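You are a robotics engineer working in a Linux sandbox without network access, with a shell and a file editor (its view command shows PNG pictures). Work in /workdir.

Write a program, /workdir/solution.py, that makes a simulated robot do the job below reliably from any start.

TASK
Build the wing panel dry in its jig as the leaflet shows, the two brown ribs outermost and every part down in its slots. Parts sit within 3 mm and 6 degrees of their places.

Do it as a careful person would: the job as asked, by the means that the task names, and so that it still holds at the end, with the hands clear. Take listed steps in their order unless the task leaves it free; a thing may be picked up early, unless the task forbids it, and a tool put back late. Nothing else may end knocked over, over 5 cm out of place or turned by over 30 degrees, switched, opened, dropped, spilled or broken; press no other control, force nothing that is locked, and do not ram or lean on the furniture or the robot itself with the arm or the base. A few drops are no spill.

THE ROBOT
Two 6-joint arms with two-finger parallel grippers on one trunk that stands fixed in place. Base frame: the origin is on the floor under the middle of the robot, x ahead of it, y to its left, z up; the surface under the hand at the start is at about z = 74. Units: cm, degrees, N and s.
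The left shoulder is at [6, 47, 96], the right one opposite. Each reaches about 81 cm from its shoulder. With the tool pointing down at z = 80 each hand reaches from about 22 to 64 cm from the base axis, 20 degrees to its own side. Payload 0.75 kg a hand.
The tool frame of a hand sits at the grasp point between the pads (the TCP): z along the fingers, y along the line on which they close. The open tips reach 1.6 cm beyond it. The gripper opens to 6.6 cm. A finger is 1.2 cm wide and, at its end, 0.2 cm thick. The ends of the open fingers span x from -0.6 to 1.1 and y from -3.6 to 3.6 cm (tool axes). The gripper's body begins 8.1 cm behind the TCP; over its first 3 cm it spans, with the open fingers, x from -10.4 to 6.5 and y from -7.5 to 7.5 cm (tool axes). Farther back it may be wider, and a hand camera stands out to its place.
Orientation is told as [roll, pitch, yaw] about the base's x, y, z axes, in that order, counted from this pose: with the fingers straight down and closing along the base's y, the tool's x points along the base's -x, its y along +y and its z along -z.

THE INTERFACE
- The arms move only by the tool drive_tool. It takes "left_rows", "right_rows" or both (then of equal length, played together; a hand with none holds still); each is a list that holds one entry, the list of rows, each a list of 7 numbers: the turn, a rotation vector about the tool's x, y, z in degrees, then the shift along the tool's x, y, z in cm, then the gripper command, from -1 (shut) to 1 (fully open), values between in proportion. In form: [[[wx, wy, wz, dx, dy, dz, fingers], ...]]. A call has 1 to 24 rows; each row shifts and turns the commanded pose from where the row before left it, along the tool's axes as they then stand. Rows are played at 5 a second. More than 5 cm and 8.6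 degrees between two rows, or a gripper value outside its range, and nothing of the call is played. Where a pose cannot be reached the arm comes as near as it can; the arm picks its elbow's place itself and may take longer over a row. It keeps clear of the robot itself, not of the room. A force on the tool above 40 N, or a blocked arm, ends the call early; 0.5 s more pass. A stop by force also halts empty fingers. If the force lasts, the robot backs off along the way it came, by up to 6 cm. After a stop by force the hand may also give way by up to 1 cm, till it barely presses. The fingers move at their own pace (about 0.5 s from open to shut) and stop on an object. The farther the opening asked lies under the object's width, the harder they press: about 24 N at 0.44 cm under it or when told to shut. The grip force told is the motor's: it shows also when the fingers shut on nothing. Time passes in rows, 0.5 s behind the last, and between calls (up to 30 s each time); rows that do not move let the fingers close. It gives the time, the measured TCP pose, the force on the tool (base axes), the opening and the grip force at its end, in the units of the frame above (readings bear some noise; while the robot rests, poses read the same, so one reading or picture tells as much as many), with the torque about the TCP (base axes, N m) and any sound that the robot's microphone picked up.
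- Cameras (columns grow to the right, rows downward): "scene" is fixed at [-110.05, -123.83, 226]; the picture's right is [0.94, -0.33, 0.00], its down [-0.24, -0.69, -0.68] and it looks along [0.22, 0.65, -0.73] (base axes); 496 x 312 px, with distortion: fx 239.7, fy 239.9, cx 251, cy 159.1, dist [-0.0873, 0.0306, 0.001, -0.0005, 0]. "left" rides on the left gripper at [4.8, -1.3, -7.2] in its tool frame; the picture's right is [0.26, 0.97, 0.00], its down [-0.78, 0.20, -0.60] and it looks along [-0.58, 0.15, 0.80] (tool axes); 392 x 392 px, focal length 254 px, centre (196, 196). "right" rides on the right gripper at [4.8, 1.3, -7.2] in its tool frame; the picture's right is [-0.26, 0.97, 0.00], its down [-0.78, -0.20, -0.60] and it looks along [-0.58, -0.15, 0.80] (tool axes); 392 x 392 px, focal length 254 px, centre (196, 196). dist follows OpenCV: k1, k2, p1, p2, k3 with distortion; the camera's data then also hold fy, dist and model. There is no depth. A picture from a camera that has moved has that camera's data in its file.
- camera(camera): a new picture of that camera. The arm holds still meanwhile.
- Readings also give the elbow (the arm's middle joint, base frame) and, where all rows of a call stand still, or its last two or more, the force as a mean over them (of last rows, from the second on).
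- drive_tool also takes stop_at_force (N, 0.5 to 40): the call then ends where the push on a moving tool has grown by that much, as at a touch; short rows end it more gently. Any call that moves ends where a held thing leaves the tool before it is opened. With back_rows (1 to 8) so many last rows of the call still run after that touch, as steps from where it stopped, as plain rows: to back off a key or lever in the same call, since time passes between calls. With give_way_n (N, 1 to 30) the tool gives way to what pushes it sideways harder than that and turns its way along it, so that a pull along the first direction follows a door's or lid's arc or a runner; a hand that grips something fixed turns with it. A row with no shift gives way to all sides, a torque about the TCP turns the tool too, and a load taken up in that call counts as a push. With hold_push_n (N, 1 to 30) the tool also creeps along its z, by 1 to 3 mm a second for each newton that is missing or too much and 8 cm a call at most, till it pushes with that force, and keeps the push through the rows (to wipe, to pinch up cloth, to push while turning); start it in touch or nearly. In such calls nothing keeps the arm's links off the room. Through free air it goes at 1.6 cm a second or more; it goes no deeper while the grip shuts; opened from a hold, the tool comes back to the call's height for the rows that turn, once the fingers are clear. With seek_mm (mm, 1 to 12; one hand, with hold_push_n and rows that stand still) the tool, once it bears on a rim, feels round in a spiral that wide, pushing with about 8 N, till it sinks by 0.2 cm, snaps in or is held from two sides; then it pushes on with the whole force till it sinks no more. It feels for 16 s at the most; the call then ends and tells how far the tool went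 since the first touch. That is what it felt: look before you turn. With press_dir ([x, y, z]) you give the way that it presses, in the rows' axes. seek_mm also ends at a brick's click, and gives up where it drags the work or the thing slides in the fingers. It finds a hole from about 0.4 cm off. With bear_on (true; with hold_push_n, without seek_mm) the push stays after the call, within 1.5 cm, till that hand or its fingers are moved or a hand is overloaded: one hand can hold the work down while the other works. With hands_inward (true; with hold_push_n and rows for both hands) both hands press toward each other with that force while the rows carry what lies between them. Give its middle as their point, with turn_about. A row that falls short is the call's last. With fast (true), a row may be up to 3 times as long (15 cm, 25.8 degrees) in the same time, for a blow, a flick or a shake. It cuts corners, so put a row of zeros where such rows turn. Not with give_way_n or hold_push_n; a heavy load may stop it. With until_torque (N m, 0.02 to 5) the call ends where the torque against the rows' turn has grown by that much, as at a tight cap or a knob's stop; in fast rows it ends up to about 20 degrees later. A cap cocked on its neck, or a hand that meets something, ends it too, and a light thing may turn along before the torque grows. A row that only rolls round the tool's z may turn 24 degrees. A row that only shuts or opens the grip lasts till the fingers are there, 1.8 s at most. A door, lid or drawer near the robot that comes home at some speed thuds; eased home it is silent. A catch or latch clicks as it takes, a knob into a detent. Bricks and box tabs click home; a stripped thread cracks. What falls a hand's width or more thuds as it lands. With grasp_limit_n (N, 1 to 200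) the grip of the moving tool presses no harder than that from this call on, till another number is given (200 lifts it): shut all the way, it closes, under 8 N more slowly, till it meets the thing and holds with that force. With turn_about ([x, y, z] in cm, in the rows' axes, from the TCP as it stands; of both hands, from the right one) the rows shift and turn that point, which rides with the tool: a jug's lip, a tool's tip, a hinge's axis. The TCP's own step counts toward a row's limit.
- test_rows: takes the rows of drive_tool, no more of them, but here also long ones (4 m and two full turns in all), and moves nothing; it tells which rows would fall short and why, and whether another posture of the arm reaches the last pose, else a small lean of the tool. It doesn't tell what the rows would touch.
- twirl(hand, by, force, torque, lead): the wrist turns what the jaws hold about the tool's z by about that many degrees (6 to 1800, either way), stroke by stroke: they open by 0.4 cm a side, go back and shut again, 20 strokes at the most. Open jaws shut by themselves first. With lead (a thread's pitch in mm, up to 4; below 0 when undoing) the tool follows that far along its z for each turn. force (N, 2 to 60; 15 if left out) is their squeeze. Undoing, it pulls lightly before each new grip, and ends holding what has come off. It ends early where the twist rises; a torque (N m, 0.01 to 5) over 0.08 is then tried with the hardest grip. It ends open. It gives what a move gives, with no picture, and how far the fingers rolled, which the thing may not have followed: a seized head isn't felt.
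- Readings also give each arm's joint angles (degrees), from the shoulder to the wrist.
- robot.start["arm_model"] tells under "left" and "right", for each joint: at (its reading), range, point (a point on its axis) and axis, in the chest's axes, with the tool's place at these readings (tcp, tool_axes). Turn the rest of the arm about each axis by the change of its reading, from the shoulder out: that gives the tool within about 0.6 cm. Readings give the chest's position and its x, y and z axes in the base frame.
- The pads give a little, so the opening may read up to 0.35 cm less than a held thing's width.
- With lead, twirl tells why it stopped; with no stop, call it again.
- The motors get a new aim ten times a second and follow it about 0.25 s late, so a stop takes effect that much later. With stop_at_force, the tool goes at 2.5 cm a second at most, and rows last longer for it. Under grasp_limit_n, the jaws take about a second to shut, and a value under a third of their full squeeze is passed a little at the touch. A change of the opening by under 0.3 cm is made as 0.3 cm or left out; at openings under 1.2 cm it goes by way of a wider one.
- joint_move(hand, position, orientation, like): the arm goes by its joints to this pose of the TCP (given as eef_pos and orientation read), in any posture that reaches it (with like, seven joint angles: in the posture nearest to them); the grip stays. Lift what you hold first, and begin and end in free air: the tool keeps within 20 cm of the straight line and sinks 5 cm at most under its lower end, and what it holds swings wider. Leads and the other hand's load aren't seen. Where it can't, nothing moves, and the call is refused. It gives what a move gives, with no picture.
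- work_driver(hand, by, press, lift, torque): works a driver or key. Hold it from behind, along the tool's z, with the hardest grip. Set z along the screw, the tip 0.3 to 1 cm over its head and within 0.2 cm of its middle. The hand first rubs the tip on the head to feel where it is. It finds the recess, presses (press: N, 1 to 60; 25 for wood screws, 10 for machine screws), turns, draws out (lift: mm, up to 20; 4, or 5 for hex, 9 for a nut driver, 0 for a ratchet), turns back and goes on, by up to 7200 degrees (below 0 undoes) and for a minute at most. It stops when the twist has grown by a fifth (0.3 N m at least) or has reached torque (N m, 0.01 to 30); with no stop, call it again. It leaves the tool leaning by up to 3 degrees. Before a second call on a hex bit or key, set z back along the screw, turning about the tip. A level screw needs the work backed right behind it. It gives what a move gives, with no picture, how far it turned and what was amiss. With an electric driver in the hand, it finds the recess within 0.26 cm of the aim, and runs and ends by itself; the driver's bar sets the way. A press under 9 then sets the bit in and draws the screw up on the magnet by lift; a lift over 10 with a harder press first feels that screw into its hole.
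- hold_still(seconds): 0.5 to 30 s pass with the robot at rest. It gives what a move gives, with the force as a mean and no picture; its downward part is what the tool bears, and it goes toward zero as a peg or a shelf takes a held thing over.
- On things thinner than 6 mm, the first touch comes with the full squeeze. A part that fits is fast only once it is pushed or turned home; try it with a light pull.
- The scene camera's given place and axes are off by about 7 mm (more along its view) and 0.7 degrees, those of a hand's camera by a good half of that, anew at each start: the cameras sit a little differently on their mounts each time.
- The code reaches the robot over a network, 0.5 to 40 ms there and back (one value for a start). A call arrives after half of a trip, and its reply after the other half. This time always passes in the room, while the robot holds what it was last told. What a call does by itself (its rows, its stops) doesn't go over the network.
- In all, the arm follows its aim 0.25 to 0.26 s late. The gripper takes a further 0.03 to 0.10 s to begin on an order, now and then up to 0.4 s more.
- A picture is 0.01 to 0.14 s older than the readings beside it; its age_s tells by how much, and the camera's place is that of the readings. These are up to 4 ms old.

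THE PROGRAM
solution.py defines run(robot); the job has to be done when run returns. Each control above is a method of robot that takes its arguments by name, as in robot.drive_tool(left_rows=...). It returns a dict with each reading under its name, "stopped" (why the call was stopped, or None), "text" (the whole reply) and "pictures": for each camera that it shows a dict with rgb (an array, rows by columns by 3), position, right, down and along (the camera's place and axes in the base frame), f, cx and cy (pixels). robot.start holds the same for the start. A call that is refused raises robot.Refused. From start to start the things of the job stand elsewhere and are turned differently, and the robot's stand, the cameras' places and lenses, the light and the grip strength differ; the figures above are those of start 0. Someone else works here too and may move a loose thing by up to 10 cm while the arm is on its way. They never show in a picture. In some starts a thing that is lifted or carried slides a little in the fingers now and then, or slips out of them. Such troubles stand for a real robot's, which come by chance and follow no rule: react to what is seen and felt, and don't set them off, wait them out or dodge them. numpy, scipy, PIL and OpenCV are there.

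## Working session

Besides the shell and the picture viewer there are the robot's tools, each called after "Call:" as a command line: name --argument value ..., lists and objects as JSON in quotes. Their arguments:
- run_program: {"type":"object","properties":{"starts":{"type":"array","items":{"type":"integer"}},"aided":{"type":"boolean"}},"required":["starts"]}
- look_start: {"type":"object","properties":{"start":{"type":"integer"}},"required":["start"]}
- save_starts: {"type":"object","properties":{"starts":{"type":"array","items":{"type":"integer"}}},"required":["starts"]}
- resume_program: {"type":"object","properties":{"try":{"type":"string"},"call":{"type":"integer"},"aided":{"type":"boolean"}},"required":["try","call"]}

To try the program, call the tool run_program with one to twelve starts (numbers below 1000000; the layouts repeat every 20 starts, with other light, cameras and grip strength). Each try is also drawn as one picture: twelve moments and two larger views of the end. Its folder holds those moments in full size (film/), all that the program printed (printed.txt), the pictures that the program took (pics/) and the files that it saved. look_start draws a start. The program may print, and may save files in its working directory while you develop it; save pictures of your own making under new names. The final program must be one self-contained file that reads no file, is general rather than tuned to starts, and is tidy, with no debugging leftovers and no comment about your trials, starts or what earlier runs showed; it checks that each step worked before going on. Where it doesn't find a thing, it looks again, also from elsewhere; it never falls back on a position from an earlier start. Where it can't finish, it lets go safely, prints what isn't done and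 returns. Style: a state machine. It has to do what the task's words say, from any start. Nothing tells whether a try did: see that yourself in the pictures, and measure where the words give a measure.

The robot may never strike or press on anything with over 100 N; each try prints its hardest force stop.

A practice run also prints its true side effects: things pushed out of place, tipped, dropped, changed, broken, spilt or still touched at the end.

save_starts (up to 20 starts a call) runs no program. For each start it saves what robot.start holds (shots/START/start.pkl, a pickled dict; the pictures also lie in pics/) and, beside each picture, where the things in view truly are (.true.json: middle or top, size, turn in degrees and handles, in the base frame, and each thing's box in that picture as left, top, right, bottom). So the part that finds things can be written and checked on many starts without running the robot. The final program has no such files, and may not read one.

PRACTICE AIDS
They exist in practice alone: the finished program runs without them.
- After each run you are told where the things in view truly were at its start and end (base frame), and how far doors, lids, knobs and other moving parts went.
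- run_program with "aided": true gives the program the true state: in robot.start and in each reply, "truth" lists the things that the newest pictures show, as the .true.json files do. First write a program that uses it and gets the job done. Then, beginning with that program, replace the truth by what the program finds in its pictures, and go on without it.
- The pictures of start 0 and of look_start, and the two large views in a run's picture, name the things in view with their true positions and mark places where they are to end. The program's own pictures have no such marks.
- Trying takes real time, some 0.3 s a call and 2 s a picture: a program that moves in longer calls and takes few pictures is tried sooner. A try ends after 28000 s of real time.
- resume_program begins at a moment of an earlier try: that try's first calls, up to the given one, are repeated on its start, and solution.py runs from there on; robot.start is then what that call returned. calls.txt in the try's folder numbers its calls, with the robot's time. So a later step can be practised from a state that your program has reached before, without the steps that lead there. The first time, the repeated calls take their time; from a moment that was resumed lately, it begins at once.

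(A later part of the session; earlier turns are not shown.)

```bash
cd /workdir && cat runs/034_start163/printed.txt; ls runs/034_start163/pics | grep png | tr '\n' ' '; echo; cat src/70_plan.py
```

```text
The wing panel is built.
000_left.png 000_right.png 000_scene.png 005_right.png 009_right.png 012_right.png 016_right.png 019_right.png 021_right.png 025_right.png 033_left.png 037_left.png 041_left.png 046_left.png 048_left.png 051_left.png 053_left.png 057_right.png 059_right.png 063_right.png 069_right.png 073_right.png 078_left.png 081_left.png 084_left.png 090_right.png 093_right.png 095_right.png 105_right.png 109_left.png 120_right.png 121_left.png 125_right.png 127_right.png 130_right.png 140_right.png 144_left.png 160_right.png 161_left.png 166_left.png 175_left.png 179_right.png 192_right.png 193_left.png 198_left.png 210_left.png 220_left.png 226_right.png 236_right.png 239_left.png 253_right.png 254_left.png 259_left.png 268_left.png 277_left.png 283_right.png 292_right.png 296_left.png 312_right.png 313_left.png 318_left.png 327_left.png 337_left.png 342_right.png 354_right.png 357_left.png 368_right.png 369_left.png 374_left.png 384_left.png 394_left.png 399_right.png 408_right.png 411_left.png 423_right.png 424_left.png 428_left.png 438_left.png 447_left.png 452_right.png 464_right.png 467_left.png 478_right.png 479_left.png 483_left.png 493_left.png 502_left.png 507_right.png 516_right.png 519_left.png 532_right.png 533_left.png 538_left.png 547_left.png 557_left.png 562_right.png 571_right.png 574_left.png 589_right.png 590_left.png 595_left.png 605_left.png 615_left.png 621_right.png 631_right.png 634_left.png 646_right.png 647_left.png 651_right.png 653_right.png 656_right.png 665_right.png 668_left.png 673_right.png 676_left.png 681_right.png 685_left.png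 694_right.png 695_left.png 700_right.png 702_right.png 704_right.png 716_right.png 719_left.png 733_right.png 734_left.png 738_right.png 741_right.png 744_right.png 754_right.png 757_left.png 770_right.png 771_left.png 775_right.png 777_right.png 779_right.png 781_right.png 783_right.png 785_right.png 794_right.png 797_left.png 809_right.png 810_left.png 815_right.png 817_right.png 821_left.png 825_left.png 


# ---------------------------------------------------------------- planning

def seats(x, ys, z=0.0):
    return [shift(x, y, RAIL_Z + z) for y in ys]


# The leaflet's steps: which part goes where in the jig, and its way in, as
# points (toward the tail, above the seat) at which the hand is brought to rest.
Step = namedtuple("Step", "kind seats way_in")
STEPS = [Step("main spar", seats(MAIN_X, [0]), [(0, 1.8), (0, 0.9)]),
         Step("rear spar", seats(REAR_X, [0]), [(0, 1.8), (0, 0.9)]),
         Step("end rib", seats(-0.97, STATIONS[[0, -1]]), [(0, 3.15), (0, 1.7), (0, 0.7)]),
         Step("foam rib", seats(-0.97, STATIONS[1:-1]), [(0, 3.15), (0, 1.7), (0, 0.7)]),
         Step("servo mount", seats(-0.25, [-7.5, 7.5]),
              [(0.15, 3.3), (0.12, 2.45), (-0.15, 2.2), (-0.12, 1.3)]),
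         Step("carbon tube", seats(-6.09, [0], 1.66), [(0, 1.35)]),
         Step("stringer", seats(1.47, [0], 1.57), [(0, 1.1)]),
         Step("leading edge", seats(-8.6, [0]), [(-0.15, 2.6), (-0.08, 1.45), (0, 0.7)]),
         Step("trailing edge", seats(7.63, [0]), [(0.12, 1.55), (0.03, 0.95)])]
LAYER = {"main spar": 0, "rear spar": 0, "end rib": 1, "foam rib": 1, "servo mount": 1}
BAYS = STATIONS[:-1] + 2.5
FINGERTIP = shift(0.36, 0, TIP)
PUT_PLAY, TIGHT_PLAY, PICK_PLAY, HANDOVER_PLAY = 0.2, 0.4, 1.1, 1.9
GRAZING, RESTING = 0.1, 0.35
HOVER, STANDOFF = 4.0, 8.0

# A grasp's frame is that of the tool in the part's axes.
Grasps = namedtuple("Grasps", "frames widths costs")
Grip = namedtuple("Grip", "arm frame width")


def pinches(across, width, spots, cost=0.0):
    """Grasps that close along the y of the frame across, with the fingertips at (x, z) spots."""
    along, height, lean, flip = np.array([(*spot, lean, flip) for spot in spots
                                          for lean in (0, -12, 12, -24, 24, -33, 33, -42, 42)
                                          for flip in (0, 180)]).T
    frames = (across @ shift(along, 0, height + 0.4 * np.abs(np.sin(np.radians(lean))))
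              @ turn("y", lean) @ turn("z", flip) @ DOWN @ inverse(FINGERTIP))
    return Grasps(frames, np.full(len(lean), width), cost + (lean / 40) ** 2 + (along / 9) ** 2)


def strip_pinches(width, height, base=np.eye(4), cost=0.0):
    return pinches(base @ turn("z", 90), width,
                   [(y + aside, height) for y in BAYS for aside in (0, -1.2, 1.2)], cost)


def rolled_pinches(kind, *rolls):
    """Grasps across a strip that lies rolled about its length."""
    for roll in rolls:
        corners = apply(turn("y", roll), SHAPES[kind].vertices)
        low, high = corners.min(0), corners.max(0)
        yield strip_pinches(high[0] - low[0], 0.05,
                            turn("y", -roll) @ shift((low[0] + high[0]) / 2, 0, low[2]), 1.0)


def wedge_pinches(roll, depth):
    """Grasps across the trailing edge; the deeper they reach below its thin side, the safer."""
    return strip_pinches(3.8, -depth, shift(1.9) @ turn("y", -roll) @ shift(-1.85),
                         roll / 8 + 0.8 - 8 * depth)


def grasps_of(kind, families):
    """Joins families of grasps; those cost more that bring the part right before the lens."""
    frames, widths, costs = map(np.concatenate, zip(*families))
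    lenses = apply(frames, (CAMERA_MOUNT["left"] + CAMERA_MOUNT["right"])[:3, 3] / 2)
    distances = cKDTree(SHAPES[kind].outline(0.5)).query(lenses)[0]
    return Grasps(frames, widths, costs + np.maximum(5 - distances, 0))


RIB_PINCHES = [pinches(np.eye(4), 0.6, [(1.35, 1.0), (-1.9, 1.0)]),
               pinches(np.eye(4), 0.6, [(1.35, 1.6), (-1.9, 1.7)], 0.5),
               *(pinches(shift(z=1.47) @ turn("x", side), 2.94, [(-3.95, -0.25), (-1.3, -0.25)], 1.0)
                 for side in (90, -90))]
GRASPS = {kind: grasps_of(kind, families) for kind, families in {
    "main spar": [strip_pinches(0.5, 1.3), *rolled_pinches("main spar", 90, -90, 180)],
    "rear spar": [strip_pinches(0.5, 0.55), strip_pinches(0.5, 1.1, cost=6.0),
                  *rolled_pinches("rear spar", 90, -90, 180)],
    "end rib": RIB_PINCHES,
    "foam rib": RIB_PINCHES,
    "servo mount": [pinches(np.eye(4), 1.2, [(-1.0, 1.1)]),
                    pinches(np.eye(4), 1.2, [(-1.0, 1.6), (-0.5, 1.6)], 0.5),
                    pinches(shift(-1.0) @ turn("z", 90), 2.34, [(0, 1.3)], 0.5),
                    *(pinches(shift(z=0.125) @ turn("x", side), 0.25, [(2.3, 0.8)], 1.0)
                      for side in (90, -90)),
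                    pinches(turn("x", 180), 4.2, [(-1.0, -0.8), (1.0, -0.8)], 1.0)],
    "carbon tube": [strip_pinches(1.0, 0.15)],
    "stringer": [strip_pinches(0.6, 0.05), *rolled_pinches("stringer", 90, -90)],
    "leading edge": [strip_pinches(1.8, 0.45), *rolled_pinches("leading edge", 90, -142)],
    "trailing edge": [strip_pinches(3.8, 0.0), *rolled_pinches("trailing edge", 165),
                      wedge_pinches(0, 0.35), wedge_pinches(8, 0.1), wedge_pinches(8, 0.35),
                      wedge_pinches(15, 0.1)],
}.items()}
# Points on each part at which the fingertips may press it down. Where the
# fourth number is not zero they stand beside it and push that way along x first.
RIB_CRESTS = [(-3.8, 0, 2.97, 0), (-1.2, 0, 2.94, 0), (1.0, 0, 2.66, 0), (3.9, 0, 2.03, 0)]
STRIP_CRESTS = {"main spar": [(0, 2.9, 0)], "rear spar": [(0, 1.8, 0)], "carbon tube": [(0, 1.0, 0)],
                "stringer": [(0, 0.8, 0)], "leading edge": [(0.5, 2.09, 0)],
                "trailing edge": [(-1.2, 1.1, 0), (1.2, 0.45, 0), (2.1, -0.2, -1), (-1.9, 0.9, 1)]}
PRESS_POINTS = {"end rib": RIB_CRESTS, "foam rib": RIB_CRESTS, "servo mount": [(-1.0, 0, 2.9, 0)],
                **{kind: [(x, y, z, way) for y in (*BAYS, -10, 10) for x, z, way in crests]
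                   for kind, crests in STRIP_CRESTS.items()}}


def effort(arm, tools, openings, relief, overlap=GRAZING):
    """How hard it is to work with the hand at these frames; infinite where it cannot, or where
    it would stay higher than that by more than the overlap."""
    cost = np.full(tools.shape[:-2], np.inf)
    joints = arm.solve(tools)
    usable = joint_room(joints) > 0
    joints, tools = joints[usable], tools[usable]
    openings = np.broadcast_to(openings, cost.shape)[usable]
    above = arm.solve(shift(z=HOVER) @ tools)
    room = np.minimum(joint_room(joints), joint_room(above))
    gap, margin = np.concatenate([relief.grasp_gaps(tools[k:k + 2000], openings[k:k + 2000])
                                  for k in range(0, len(tools) + 1, 2000)], 1)
    cost[usable] = np.where((room > 0) & (gap > -overlap) & (np.abs(above - joints).max(1) < 35),
                            2 * np.exp(-np.abs(room) / 6) + (joints[:, 3] / 90) ** 2
                            + np.clip(0.3 - margin, 0, 1) * 2, np.inf)
    return cost


def pressing(thing, place, arms, relief):
    """How best to set the shut fingertips on a part that lies a little off its place, if that
    can help: the arm, its tool frame, and the way that the fingertips then have to go."""
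    points, sideways = np.split(np.array(PRESS_POINTS[thing.kind]), [3], 1)
    spots, homes, pushes = apply(thing.pose, points), apply(place, points), sideways * place[:3, 0]
    need = (spots - homes)[:, 2] + 4 * (((homes - spots) * pushes).sum(1) - 0.15 * norm(pushes))
    spots -= 0.8 * pushes
    k, yaw, tilt = (values.ravel() for values in np.meshgrid(
        np.arange(len(spots)), np.arange(0, 360, 15), np.arange(-40, 41, 8)))
    tools = shift(*spots[k].T) @ turn("z", yaw) @ turn("x", tilt) @ DOWN @ inverse(FINGERTIP)
    lengthwise = tools[:, :3, 0] @ thing.pose[:3, np.argmax(thing.shape.high - thing.shape.low)]
    costs = (np.array([effort(arm, tools, 0.0, relief) for arm in arms]) + (tilt / 30) ** 2
             + np.where(sideways[k, 0], 1 - lengthwise ** 2, lengthwise ** 2)
             + (norm(spots - thing.middle)[k] / 9) ** 2 - 8 * need[k])
    hand, best = np.unravel_index(costs.argmin(), costs.shape)
    if not np.isfinite(costs[hand, best]) or need[k[best]] < 0.12:
        return None
    return arms[hand], tools[best], (homes - spots)[k[best]]


def resting_places(thing, relief, bare):
    """Poses between the two arms in which a part would stand on a flat, free surface."""
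    x, y, yaw = np.meshgrid(np.arange(26, 50, 1.0), np.arange(-30, 31, 2.0), np.arange(0, 360, 15))
    poses = shift(x.ravel(), y.ravel()) @ turn("z", yaw.ravel())
    low, high = thing.shape.low[:2] - 0.5, thing.shape.high[:2] + 0.5
    x, y = np.meshgrid(*(np.linspace(a, b, int(b - a) + 2) for a, b in zip(low, high)))
    footprint = apply(poses, np.c_[x.ravel(), y.ravel(), np.zeros(x.size)])
    heights = relief.under(relief.wide, footprint).max(1)
    under = relief.under(relief.exact, footprint)
    firm = np.where(heights > TABLE_Z + 0.01, (under > heights[:, None] - 0.01).all(1),
                    (relief.under(bare, footprint) > 0).all(1))
    poses[:, 2, 3] = heights
    poses = poses[firm & (heights < TABLE_Z + PLATE_Z + 0.01)]
    return poses[RANDOM.permutation(len(poses))[:500]]


def seatings(kind):
    """The poses, in the axes of its seat, in which a part may be let go, and what each costs.
    A trailing edge may have its thin side raised, which lets the hand reach farther."""
    if kind != "trailing edge":
        return [(np.eye(4), 0.0)] + [(HALF_TURN, 0.0)] * (kind in REVERSIBLE)
    corner = SHAPES[kind].low[0]
    return [(shift(corner + roll / 47, 0, height) @ turn("y", -roll) @ shift(-corner),
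             roll / 3 + 4 * height) for roll in (0, 7, 14, 21, 28) for height in (0, 0.45)]


def hand_gaps(grip, grasps):
    """For each grasp, how much room is to spare between the hand that comes to take a part
    and the hand that holds it and then draws back."""
    backing = grip.frame @ shift(z=np.arange(0, -4.1, -0.4))
    fingers = apply(backing, both_fingers(FINGER_POINTS, grip.width + 0.5)).reshape(-1, 3)
    body = apply(backing[::5], BODY_POINTS).reshape(-1, 3)
    tools = grasps.frames @ shift(z=[[0], [-1.5], [-3]])
    coming = both_fingers(FINGER_POINTS[::2], grasps.widths + HANDOVER_PLAY)
    return np.min([distance_to(fingers, tools, coming, 2) - 0.7,
                   distance_to(body, tools, coming, 3) - 2,
                   distance_to(np.r_[fingers[::5], body], tools, BODY_POINTS, 3) - 2], (0, 1))


def meeting_pose(thing, grips, relief, count=20000):
    """A pose of a part in the air between the arms at which both can have these grips on it."""
    poses = shift(*RANDOM.uniform((28, -14, 82), (48, 14, 98), (count, 3)).T)
    poses[:, :3, :3] = Rotation.from_quat(RANDOM.standard_normal((count, 4))).as_matrix()
    poses = poses @ shift(*-thing.shape.centre)
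    cost, apart = 0.15 * (apply(poses, thing.shape.centre)[:, 2] - TABLE_Z), 0
    for arm, frame, _ in grips:
        joints = arm.solve(poses @ frame @ shift(z=[[0], [-STANDOFF]]))
        room = joint_room(joints).min(0)
        strain = 3 * np.exp(-np.abs(room) / 12) + (joints[0, :, 3] / 70) ** 2
        cost += np.where(room > 6, strain, np.inf)
        apart += SIDE[arm.hand] * apply(poses @ frame, [0, 0, -WRIST_TO_TCP])[:, 1]
    cost[apart < 16] = np.inf
    points = np.concatenate([thing.shape.outline(1.5),
                             *(apply(grip.frame, hand_points(FULL_OPENING)) for grip in grips)])
    for k in np.argsort(cost)[:300]:
        if np.isfinite(cost[k]) and relief.travel_gap(poses[k], points) > 2:
            return poses[k]
    return None


class Plan:
    """The cheapest way of a part to one of the free seats, if need be by way of a resting place
    or of the other hand."""

    REGRASP, HANDOVER, EASY, DEAD_END = 5.0, 14.0, 7.0, 1000.0

    def __init__(self, thing, free_seats, arms, bench, variety):
        self.thing, self.arms, self.bench, self.relief = thing, arms, bench, bench.relief(thing)
        self.grasps = GRASPS[thing.kind]
        self.costs = self.grasps.costs + RANDOM.uniform(0, variety, len(self.grasps.costs))
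        self.seats, self.targets, self.ahead = [], np.zeros((0, 4, 4)), np.zeros(0)
        for seat in free_seats:
            for pose, cost in seatings(thing.kind):
                self.offer([bench.calibration.jig() @ seat @ pose], [cost], seat)
        self.holding = (self.efforts(self.targets, PUT_PLAY) + self.ahead[:, None]).min(1)
        sunk = max(0, TABLE_Z - apply(thing.pose, thing.shape.vertices)[:, 2].min())
        for overlap, self.play in product((GRAZING, RESTING), (PICK_PLAY, TIGHT_PLAY)):
            picking = self.efforts(shift(z=[sunk]) @ thing.pose, self.play, overlap)[:, 0]
            if np.isfinite(picking).any():
                break
        self.offer(shift(z=[sunk + 0.6]) @ thing.pose, [2 * self.DEAD_END], None)
        if (picking + self.holding).min() > self.EASY:
            self.offer_resting_places()
        total = picking + self.holding
        at_best = picking + self.HANDOVER + self.holding[::-1].min(1, keepdims=True)
        for hand, k in zip(*np.unravel_index(np.argsort(at_best, None)[:30], at_best.shape)):
            if at_best[hand, k] + 1 < total.min():
                handed_over = picking[hand, k] + self.takings(self.grip_of(hand, k)).min()
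                total[hand, k] = min(total[hand, k], handed_over)
        self.cost = total.min()
        self.grip = self.grip_of(*np.unravel_index(total.argmin(), total.shape))

    def grip_of(self, hand, k):
        return Grip(self.arms[hand], self.grasps.frames[k], self.grasps.widths[k])

    def efforts(self, poses, play, overlap=GRAZING):
        """The cost of each arm, pose and grasp, for poses that are about equally upright."""
        cost = np.full((len(self.arms), len(poses), len(self.costs)), np.inf)
        downward = (self.grasps.frames[:, :3, 2] @ poses[:, 2, :3].T < -0.45).any(1)
        cost[..., downward] = [effort(arm, poses[:, None] @ self.grasps.frames[downward],
                                      self.grasps.widths[downward] + play, self.relief, overlap)
                               for arm in self.arms]
        return cost + self.costs / 2

    def offer(self, targets, ahead, seat):
        self.targets, self.ahead = np.r_[self.targets, targets], np.r_[self.ahead, ahead]
        self.seats += [seat] * len(targets)

    def offer_resting_places(self):
        places = np.concatenate([resting_places(self.thing, self.relief, self.bench.bare),
                                 self.bench.free_slots(self.thing)])
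        resting = self.efforts(places, PICK_PLAY)
        for _ in range(2):
            ahead = (resting + self.holding[:, None]).min((0, 2), initial=np.inf) + self.REGRASP
            self.holding = np.minimum(self.holding, (resting + ahead[:, None]).min(1, initial=np.inf))
        self.offer(places, np.minimum(ahead, self.DEAD_END), None)

    def takings(self, grip):
        """What it costs to go on with each grasp of the other hand, from this grip."""
        costs = self.HANDOVER + self.holding[1 - self.arms.index(grip.arm)]
        useful = np.isfinite(costs)
        gaps = hand_gaps(grip, Grasps(*(column[useful] for column in self.grasps)))
        costs[useful] += np.where(gaps > 0, 4 * np.maximum(1 - gaps, 0), np.inf)
        return costs

    def destination(self, grip, seating):
        """Where best to put the part, held like this: its pose, and its seat if it is one.
        There is no pose if it had better go into the other hand."""
        for afresh in (False, True):
            if afresh:
                self.offer_resting_places()
            total = self.ahead + effort(grip.arm, self.targets @ grip.frame, grip.width + PUT_PLAY,
                                        self.relief, RESTING)
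            total[[seat is not None and not seating for seat in self.seats]] = np.inf
            k = total.argmin()
            if total[k] < self.DEAD_END:
                break
        if seating and total[k] > self.HANDOVER and total[k] > self.takings(grip).min():
            return None, None
        if not np.isfinite(total[k]):
            raise Interrupted("there is no place to put the part")
        return self.targets[k], self.seats[k]

    def meeting(self, grip):
        """A pose in the air at which the other hand can take the part over, and its grip.
        Asked again, it prefers another grasp."""
        hand, costs = 1 - self.arms.index(grip.arm), self.takings(grip) + self.costs / 2
        for k in np.argsort(costs)[:min(12, np.isfinite(costs).sum())]:
            pose = meeting_pose(self.thing, (grip, self.grip_of(hand, k)), self.relief)
            if pose is not None:
                self.costs[k] += 6
                return pose, self.grip_of(hand, k)
        raise Interrupted("the hands cannot meet on the part")
```

```bash
cd /workdir && cat src/30_vision.py
```

```text
# ---------------------------------------------------------------- vision

SIZE, FOCAL, MIDDLE, NEAR = 392, 254.4, 195.5, 0.8
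RAY = ((np.arange(SIZE) - MIDDLE) / FOCAL).astype(np.float32)
TONE_AXES = np.array([[1 / 3, 1 / 3, 1 / 3], [1.2, 0, -1.2], [-1, 2, -1]], np.float32).T
SHAPE_ERROR, SHARP_FROM = 0.04, 4.0
Fit = namedtuple("Fit", "pose score count covariance")


def project(points):
    return points[..., :2] / np.maximum(points[..., 2:], 1e-3) * FOCAL + MIDDLE


def tone(colours):
    """Brightness and two hues on a log scale, so that steps do not depend on the exposure."""
    return np.log(np.maximum(colours, 0) + 10) @ TONE_AXES


def shade(upness):
    return 0.47 + 0.53 * np.clip(upness, -0.3, 1)


def sample(image, pixels):
    grid = pixels.reshape(len(pixels), -1, 2).astype(np.float32)
    values = cv2.remap(image, grid, None, cv2.INTER_LINEAR, borderMode=cv2.BORDER_REPLICATE)
    return values.reshape(pixels.shape[:-1] + image.shape[2:])


def clip_near(corners):
    kept = []
    for a, b in zip(corners, np.roll(corners, -1, 0)):
        if a[2] >= NEAR:
            kept.append(a)
        if (a[2] >= NEAR) != (b[2] >= NEAR):
            kept.append(a + (b - a) * (NEAR - a[2]) / (b[2] - a[2]))
    return np.array(kept)


def finger_mask(mount, opening, margin):
    """The pixels that the hand's own fingers may cover."""
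    mask = np.zeros((SIZE, SIZE), np.uint8)
    for points in np.split(both_fingers(FINGER_POINTS, opening), 2):
        points = apply(inverse(mount), points[points[:, 2] > -5.6])
        hull = cv2.convexHull(np.round(project(points[points[:, 2] > NEAR])).astype(np.int32))
        cv2.fillPoly(mask, [hull], 1)
        cv2.polylines(mask, [hull], True, 1, 2 * margin + 1)
    return mask > 0


class Picture:
    def __init__(self, rgb, hand, joints, opening, calibration):
        self.rgb, self.intruders, self.correction = np.asarray(rgb, np.float32), [], np.eye(4)
        self.hand, self.joints, self.opening, self.calibration = hand, joints, opening, calibration

    @property
    def camera(self):
        return self.calibration.camera(self.hand, self.joints) @ self.correction

    def hidden(self):
        margin = 5 if self.calibration.count(self.hand) > 3 else 16
        return finger_mask(self.calibration.mount(self.hand), self.opening, margin)


class Drawing:
    """What a picture would show of some shapes."""

    def __init__(self, picture, items=()):
        self.picture, self.hidden = picture, picture.hidden()
        self.camera = picture.camera
        self.nearness = np.zeros((SIZE, SIZE), np.float32)
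        self.face = np.zeros((SIZE, SIZE), np.int32)
        self.planes, self.colours, self.upness = [np.zeros(3)], [np.full(3, 110, np.float32)], [0.0]
        for shape, pose in items:
            self.draw(shape, pose)

    def with_shape(self, shape, pose):
        other = object.__new__(Drawing)
        other.picture, other.hidden, other.camera = self.picture, self.hidden, self.camera
        other.nearness, other.face = self.nearness.copy(), self.face.copy()
        other.planes, other.colours, other.upness = self.planes[:], self.colours[:], self.upness[:]
        other.draw(shape, pose)
        return other

    def draw(self, shape, pose):
        local = inverse(self.camera) @ pose
        vertices = apply(local, shape.vertices)
        normals = shape.normals @ local[:3, :3].T
        offsets = (normals * vertices[shape.anchors]).sum(1)
        upness = shape.normals @ pose[2, :3]
        colours = shape.colours * shade(upness)[:, None].astype(np.float32)
        for k in np.flatnonzero(offsets < -1e-6):
            corners = vertices[shape.faces[k]]
            if corners[:, 2].min() < NEAR:
                corners = clip_near(corners)
                if len(corners) < 3:
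                    continue
            pixels = project(corners)
            x0, y0 = np.maximum(np.floor(pixels.min(0)), 0).astype(int)
            x1, y1 = np.minimum(np.ceil(pixels.max(0)) + 1, SIZE).astype(int)
            if x1 <= x0 or y1 <= y0:
                continue
            cover = np.zeros((y1 - y0, x1 - x0), np.uint8)
            cv2.fillPoly(cover, [np.round((pixels - (x0, y0)) * 16).astype(np.int32)], 1, 8, 4)
            plane = (normals[k] / offsets[k]).astype(np.float32)
            nearness = np.minimum(plane[0] * RAY[x0:x1] + (plane[1] * RAY[y0:y1] + plane[2])[:, None],
                                  np.float32(1 / corners[:, 2].min()))
            window = np.s_[y0:y1, x0:x1]
            front = (cover > 0) & (nearness > self.nearness[window])
            self.nearness[window][front] = nearness[front]
            self.face[window][front] = len(self.planes)
            self.planes.append(plane)
            self.colours.append(colours[k])
            self.upness.append(upness[k])

    def image(self):
        return np.array(self.colours)[self.face]

    def visible_edges(self, shape, pose, step=3.5):
        """Points on the shape's edges, if it were added: place, edge, normal, the step in tone
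        across them, and by how much shadows and sheen may lower or raise that step."""
        points, edges, normals = edge_points(shape, inverse(self.camera) @ pose, step)
        if not len(points):
            return points, edges, normals, np.zeros((0, 3)), np.zeros((0, 2))
        drawing, pixels = self.with_shape(shape, pose), project(points)
        sides = pixels[:, None] + np.array([-1, 1])[:, None] * normals[:, None] * 1.2
        x, y = np.moveaxis(np.clip(np.round(sides).astype(int), 0, SIZE - 1), -1, 0)
        faces = drawing.face[y, x]
        own = faces >= len(self.planes)
        behind = ((np.array(drawing.planes)[faces] * points[:, None]).sum(2) - 1) * points[:, 2:]
        tones = tone(sample(cv2.GaussianBlur(drawing.image(), (0, 0), 0.7),
                            pixels[:, None] + np.array([-1.5, 1.5])[:, None] * normals[:, None]))
        steps = tones[:, 1] - tones[:, 0]
        keep = (own.any(1) & (behind < 0.06).any(1) & ~self.hidden[y, x].any(1)
                & (np.abs(pixels - MIDDLE) < MIDDLE - 4).all(1) & (norm(steps) > 0.12)
                & (norm(points) > SHARP_FROM))
        sideways = 1 - np.clip(np.array(drawing.upness)[faces], 0, 1)
        darker, brighter = 0.08 + np.maximum(0.45 * ~own, 0.15 * sideways), 0.08 + 0.4 * sideways
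        slack = darker[:, ::-1] + brighter
        return points[keep], edges[keep], normals[keep], steps[keep], slack[keep]


def edge_points(shape, local, step):
    """Points at even pixel steps along the creases and outlines that lie within the picture."""
    vertices = apply(local, shape.vertices)
    facing = (shape.normals @ local[:3, :3].T * vertices[shape.anchors]).sum(1) < 0
    facing = facing[shape.edge_faces].sum(1)
    a, b = vertices[shape.edges[(facing == 1) | (facing == 2) & ~shape.gentle].T]
    first, last, slope = np.zeros(len(a)), np.ones(len(a)), MIDDLE / FOCAL
    for plane in ((0, 0, 1, -NEAR), (1, 0, slope, 0), (-1, 0, slope, 0),
                  (0, 1, slope, 0), (0, -1, slope, 0)):
        at_a, at_b = a @ plane[:3] + plane[3], b @ plane[:3] + plane[3]
        crossing = at_a / np.where(at_a == at_b, 1e-9, at_a - at_b)
        first = np.where(at_a < 0, np.maximum(first, np.where(at_b < 0, 2, crossing)), first)
        last = np.where(at_b < 0, np.minimum(last, crossing), last)
    a, b = a + first[:, None] * (b - a), a + last[:, None] * (b - a)
    run = project(b) - project(a)
    length = np.where(last > first, norm(run), 0)
    counts = np.where(length > 1.8, np.maximum(1, (length - 1) // step), 0).astype(int)
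    edge = np.repeat(np.arange(len(a)), counts)
    share = (np.arange(len(edge)) - (np.cumsum(counts) - counts)[edge] + 0.5) / counts[edge]
    a, b, run = a[edge], b[edge], run[edge] / length[edge, None]
    share = share * a[:, 2] / (share * a[:, 2] + (1 - share) * b[:, 2])
    return a + share[:, None] * (b - a), edge, run[:, ::-1] * [-1, 1]


def find_steps(rgb, pixels, normals, expected, slack, radius):
    """Looks across each edge for its step in tone. Gives, for each pixel of the way, how alike
    the step there is, and the offsets and likenesses of the three best steps."""
    line = pixels[:, None] + np.arange(-radius - 2.5, radius + 3)[:, None] * normals[:, None]
    along = (normals[:, ::-1] * [1, -1])[:, None]
    profile = sum(sample(rgb, line + side * along) for side in (-1.2, 0, 1.2)) / 3
    tones = tone(profile)
    steps = tones[:, 4:-1] - tones[:, 1:-4]
    wanted = np.repeat(expected[:, None], steps.shape[1], 1)
    wanted[..., 0] += np.clip(steps[..., 0] - wanted[..., 0], -slack[:, :1], slack[:, 1:])
    likeness = 2 * (steps * wanted).sum(2) / ((steps ** 2 + wanted ** 2).sum(2) + 0.012)
    likeness = np.clip(likeness, 0, 1) ** 4
    slope = norm(profile[:, 2:-1] - profile[:, 1:-2] + 0.5 * (profile[:, 3:] - profile[:, :-3]))
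    before, here, after = slope[:, :-2], slope[:, 1:-1], slope[:, 2:]
    peak = (here >= before) & (here > after)
    offsets = np.arange(-radius, radius + 1) + peak * 0.5 * (before - after) / np.minimum(
        before - 2 * here + after, -1e-6)
    best = np.argsort(-likeness * peak, 1)[:, :3]
    return (likeness, np.take_along_axis(offsets, best, 1),
            np.take_along_axis(likeness * peak, best, 1))


def measure_edges(shape, pose, backdrops, radius):
    """For all visible edge points: how many share their edge, pixels per cm, pixels per twist
    of the shape, and the steps found."""
    rows = []
    for backdrop in backdrops:
        points, edges, normals, *looks = backdrop.visible_edges(shape, pose)
        if len(points):
            to_shape = inverse(pose) @ backdrop.camera
            gradient = np.c_[normals, -(normals * points[:, :2]).sum(1) / points[:, 2]]
            gradient = gradient * FOCAL / points[:, 2:] @ to_shape[:3, :3].T
            motion = np.c_[gradient, np.radians(np.cross(apply(to_shape, points), gradient))]
            rows.append((np.bincount(edges)[edges], FOCAL / points[:, 2], motion,
                         *find_steps(backdrop.picture.rgb, project(points), normals, *looks, radius)))
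    return [np.concatenate(column) for column in zip(*rows)]


def best_jump(motion, likeness, covariance, radius):
    """The twist, drawn from the covariance, that brings most edges onto their steps."""
    likeness = cv2.dilate(likeness.astype(np.float32), np.ones((1, 3)))
    likeness = cv2.GaussianBlur(likeness, (9, 1), radius / 15)
    chosen = RANDOM.permutation(len(motion))[:400]
    root, best = np.linalg.cholesky(covariance), np.zeros(6)
    for scale in (0.9, 0.45, 0.2, 0.1):
        twists = np.r_[[best], best + scale * RANDOM.standard_normal((2500, 6)) @ root.T]
        moved = np.round(twists @ motion[chosen].T).astype(int)
        found = likeness[chosen, np.clip(moved + radius, 0, 2 * radius)] * (np.abs(moved) < radius)
        best = twists[found.mean(1).argmax()]
    return best


def fit(shape, guess, covariance, backdrops, radius=0):
    """Moves a shape from the guess onto the edges in the pictures. The covariance, in the
    shape's axes, says how far it may be off; with a radius (pixels) it first searches that far."""
    pose, stiffness = guess, np.linalg.inv(covariance)
    if radius:
        edges = measure_edges(shape, pose, backdrops, radius)
        if edges:
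            pose = pose @ from_twist(best_jump(edges[2], edges[3], covariance, radius))
    for reach, sharpness in ((10, 3.0), (5, 1.4), (4, 0.7), (4, 0.6))[radius == 0:]:
        edges = measure_edges(shape, pose, backdrops, reach)
        if not edges or len(edges[0]) < 8:
            return Fit(guess, 0.0, 0, covariance)
        sharing, scale, motion, _, offsets, likeness = edges
        twist, so_far = np.zeros(6), twist_between(guess, pose)
        for width in np.geomspace(max(sharpness, reach / 3), sharpness, 6):
            widths = np.maximum(width, SHAPE_ERROR * scale)[:, None]
            weights = likeness * np.exp(-0.5 * ((offsets - (motion @ twist)[:, None]) / widths) ** 2)
            total = weights.sum(1)
            trust = total / (total + 0.08) / (max(width, 1) ** 2 + sharing * (SHAPE_ERROR * scale) ** 2)
            aim = (weights * offsets).sum(1) / (total + 1e-9)
            information = motion.T @ (motion * trust[:, None])
            twist = np.linalg.solve(information + stiffness,
                                    motion.T @ (trust * aim) - stiffness @ so_far)
        pose = pose @ from_twist(twist)
    return Fit(pose, weights.max(1).mean(), len(motion), np.linalg.inv(information + stiffness))


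def misfit(difference):
    return np.minimum(((difference / np.float32([0.3, 0.13, 0.13])) ** 2).sum(-1), 9) / 9


def true_tones(backdrop):
    """The picture's tones without the camera's cast, and how ill the backdrop explains them."""
    seen = tone(cv2.GaussianBlur(backdrop.picture.rgb, (0, 0), 0.8))
    error = seen - tone(backdrop.image())
    usable = error[~backdrop.hidden & (backdrop.face > 0)][::23]
    if not len(usable):
        return seen, misfit(error)
    trials = usable[RANDOM.integers(len(usable), size=200)]
    support = (1 - misfit(1.5 * (usable[None] - trials[:, None]))).sum(1)
    support *= np.exp(-0.5 * ((trials / [0.35, 0.2, 0.2]) ** 2).sum(1))
    cast = usable[misfit(usable - trials[support.argmax()]) < 0.3].mean(0)
    return seen - cast, misfit(error - cast)


def colour_gains(backdrop, colours, width):
    """For each colour, how much better than the backdrop it explains each pixel.
    Even areas much wider than width (pixels), and all beyond the table, count for nothing."""
    seen, unexplained = true_tones(backdrop)
    gains = []
    for colour in colours:
        gain = (unexplained - misfit(seen - tone(np.float32(colour)))) * ~backdrop.hidden
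        wide = cv2.morphologyEx(cv2.blur(gain, (3, 3)), cv2.MORPH_OPEN, np.ones((width, width)))
        gains.append((gain - np.maximum(wide, 0)) * (backdrop.face > 0))
    return np.array(gains, np.float32)


def in_sight(backdrop, points):
    """The pixels of some points, and whether they lie within the picture and behind no shape."""
    seen = apply(inverse(backdrop.camera), points).astype(np.float32)
    pixels = project(seen)
    return pixels, ((np.abs(pixels - MIDDLE) < MIDDLE).all(-1) & (seen[..., 2] > NEAR)
                    & (sample(backdrop.nearness, pixels) * (seen[..., 2] - 0.6) < 1))


def edge_support(shape, pose, backdrops, stretch=1.0):
    """For points on the edges of a strip: their places along it, the numbers of their edges,
    and how clearly the pictures show them."""
    rows = [(np.zeros(0), np.zeros(0, int), np.zeros(0))]
    for k, backdrop in enumerate(backdrops):
        points, edges, normals, *looks = backdrop.visible_edges(shape, pose * [1, stretch, 1, 1], 1.0)
        if len(points):
            _, offsets, likeness = find_steps(backdrop.picture.rgb, project(points), normals, *looks, 4)
            rows.append((apply(inverse(pose) @ backdrop.camera, points)[:, 1],
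                         edges * len(backdrops) + k,
                         (likeness * np.exp(-0.5 * (offsets / 2) ** 2)).max(1)))
    return map(np.concatenate, zip(*rows))


def face_support(shape, pose, backdrop, along):
    """For places along a strip and beyond its ends: how well the picture there matches the
    strip's own faces next to the nearer end, in pixels for each cm."""
    toward = apply(inverse(pose), backdrop.camera[:3, 3]) * [1, 0, 1]
    shares = np.maximum(shape.areas * (shape.normals @ toward), 0)
    middles = np.array([shape.vertices[face].mean(0) for face in shape.faces]) * [1, 0, 1]
    points = apply(pose, middles[:, None] + along[:, None] * [0, 1, 0])
    pixels, free = in_sight(backdrop, points)
    free &= sample(np.float32(backdrop.hidden), pixels) == 0
    seen, unexplained = (sample(image, pixels) for image in true_tones(backdrop))
    gains = np.zeros(free.shape)
    for k in np.flatnonzero(shares):
        for half in (free[k] & (along < 0), free[k] & (along > 0)):
            sure = half & (np.abs(np.abs(along) - shape.high[1] + 4) < 4)
            if sure.sum() > 10:
                unlike = misfit(seen[k, half] - np.median(seen[k, sure], 0))
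                gains[k, half] = np.minimum(unexplained[k, half], 0.15) - unlike
    scale = np.minimum(FOCAL / norm(points - backdrop.camera[:3, 3]), 15)
    return shares @ (gains * scale) / (shares.sum() + 1e-9)


def find_ends(shape, match, backdrops, reach=10.0, step=0.1):
    """Moves the match of a strip along its length, to where its sides and faces stop and its
    ends show."""
    half, slides = shape.high[1], np.arange(-reach, reach, step)
    along, edges, support = edge_support(shape, match.pose, backdrops, 1 + reach / half)
    within = np.abs(along) < half
    usual = (np.bincount(edges, support * within) / (np.bincount(edges, within) + 1))[edges]
    places = np.arange(-half - reach, half + reach, step) + step / 2
    faces = sum(face_support(shape, match.pose, backdrop, places) for backdrop in backdrops)
    lengthwise = (0.6 * (np.abs(along - slides[:, None]) < half) @ (usual * (support - usual / 2))
                  + 2.5 * step * (np.abs(places - slides[:, None]) < half) @ faces
                  - 0.5 * np.abs(slides) - 0.5 * (np.abs(slides) > 0.25))

    def worth(k):
        along, _, support = edge_support(shape, match.pose @ shift(y=slides[k]), backdrops)
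        return lengthwise[k] + (support - 0.3)[np.abs(along) > half - 0.005].sum()

    slide = slides[max(np.argsort(-lengthwise)[:25], key=worth)]
    doubt = match.covariance + spread(0, 0.2, 0, 0, 0, 0)
    return fit(shape, match.pose @ shift(y=slide), doubt, backdrops)


def surface_spots(shape, lying, count=120):
    """Points spread over the faces that show from above, with their normals and colours."""
    normals = shape.normals @ lying[:3, :3].T
    levels = np.round(np.clip(normals[:, 2], 0, 1) * 2) / 2
    colours = shape.colours * shade(levels)[:, None]
    paint = np.unique(colours, axis=0, return_inverse=True)[1]
    areas = shape.areas * (normals[:, 2] > -0.3)
    chance = areas * (1 + 2 * levels) / (np.bincount(paint, areas)[paint] + 1) ** 0.5
    drawn = np.searchsorted(np.cumsum(chance) / chance.sum(), (np.arange(count) + 0.5) / count)
    spots = [(point, face) for face, number in zip(*np.unique(drawn, return_counts=True))
             for point in shape.scatter(face, number)]
    faces = [face for _, face in spots]
    return apply(lying, [point for point, _ in spots]), normals[faces], list(map(tuple, colours[faces]))


class GainMaps:
    """How well the pictures bear out a colour at each cell of the level planes over an area."""

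    CELL, LEVEL, SIDES = 0.33, 0.4, 8

    def __init__(self, backdrops, palette, width, area, reach):
        self.backdrops, self.palette, self.corner = backdrops, palette, np.array(area[0], float)
        self.cells = np.ceil((area[1] - self.corner) / self.CELL).astype(int)
        self.border = int(reach / self.CELL) + 2
        widths = [min(width * FOCAL / (backdrop.camera[2, 3] - TABLE_Z), 301) for backdrop in backdrops]
        self.gains = [colour_gains(backdrop, palette, int(pixels))
                      for backdrop, pixels in zip(backdrops, widths)]
        self.planes, self.maps = {}, {}

    def plane(self, level):
        """For each picture: where it shows the cells of that level, and the directions toward it."""
        if level not in self.planes:
            x, y = np.meshgrid(*(start + self.CELL * np.arange(-self.border, count + self.border)
                                 for start, count in zip(self.corner, self.cells)), indexing="ij")
            points = np.stack([x, y, np.full_like(x, TABLE_Z + level * self.LEVEL)], -1)
            views, cover = [], 0.7
            for backdrop in self.backdrops:
                pixels, free = in_sight(backdrop, points)
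                toward = backdrop.camera[:3, 3] - points
                toward *= (free / norm(toward))[..., None]
                cover += toward[..., 2] * sample(np.float32(~backdrop.hidden), pixels)
                views.append((pixels, toward))
            self.planes[level] = [(pixels, np.float32(toward / cover[..., None]))
                                  for pixels, toward in views]
        return self.planes[level]

    def of(self, colour, level, side):
        """The map for a face that looks toward one of the sides, or up if the side is -1."""
        key = colour, level, side
        if key not in self.maps:
            facing = np.float32([0, 0, 1] if side < 0 else turn("z", 360 * side / self.SIDES)[:3, 0])
            self.maps[key] = sum(sample(gains[colour], pixels) * np.maximum(toward @ facing, 0)
                                 for gains, (pixels, toward) in zip(self.gains, self.plane(level)))
        return self.maps[key]

    def peaks(self, points, normals, paint, count):
        """The best scores, and their places in the area, for coloured points that move as one."""
        steps = np.round(points / [self.CELL, self.CELL, self.LEVEL]).astype(int)
        sides = np.round(np.arctan2(normals[:, 1], normals[:, 0]) * self.SIDES / 2 / np.pi) % self.SIDES
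        total, (rows, columns) = np.zeros(self.cells, np.float32), self.cells.tolist()
        steps, sides = steps + [self.border, self.border, 0], np.where(normals[:, 2] < 0.5, sides, -1)
        for (i, j, level), side, colour in zip(steps.tolist(), sides.tolist(), paint):
            total += self.of(colour, level, side)[i:i + rows, j:j + columns]
        cells = np.argwhere((total >= cv2.dilate(total, np.ones((7, 7)))) & (total > 0))
        scores = total[tuple(cells.T)]
        return [(scores[k], self.corner + self.CELL * cells[k]) for k in np.argsort(-scores)[:count]]


def distinct(shape, candidates, count):
    """The best of some scored poses, with at most two of them in the same place."""
    kept, corners = [], [shape.low, shape.high]
    for score, pose in sorted(candidates, key=lambda candidate: -candidate[0]):
        apart = [norm(apply(pose, corners) - apply(other, corners)).max() for _, other in kept]
        if min(apart, default=9) > 1.6 and sum(distance < 4 for distance in apart) < 2:
            kept.append((score, pose))
        if len(kept) == count:
            break
    return kept


def search(shape, lyings, backdrops, heights, area, count, width=9.0):
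    """The likeliest poses of a shape by its colours, out of all places in the area (two corners)
    and all headings. It lies in one of the lyings (frames), at one of the heights over the table."""
    spots = [surface_spots(shape, lying) for lying in lyings]
    palette = sorted({colour for _, _, colours in spots for colour in colours})
    reach = max(norm(points[:, :2]).max() for points, _, _ in spots)
    maps = GainMaps(backdrops, palette, width, area, reach)
    each, found = count if len(lyings) == 1 else 3, []
    for lying, (points, normals, colours) in zip(lyings, spots):
        paint, candidates = [palette.index(colour) for colour in colours], []
        for turned in turn("z", np.linspace(0, 360, 2 * int(reach * 4.5), endpoint=False)):
            for height in heights:
                peaks = maps.peaks(apply(turned, points) + [0, 0, height], apply(turned, normals),
                                   paint, each)
                candidates += [(score, shift(*place, TABLE_Z + height) @ turned @ lying)
                               for score, place in peaks]
        found += distinct(shape, candidates, each)
    return [pose for _, pose in sorted(found, key=lambda candidate: -candidate[0])[:count]]
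```

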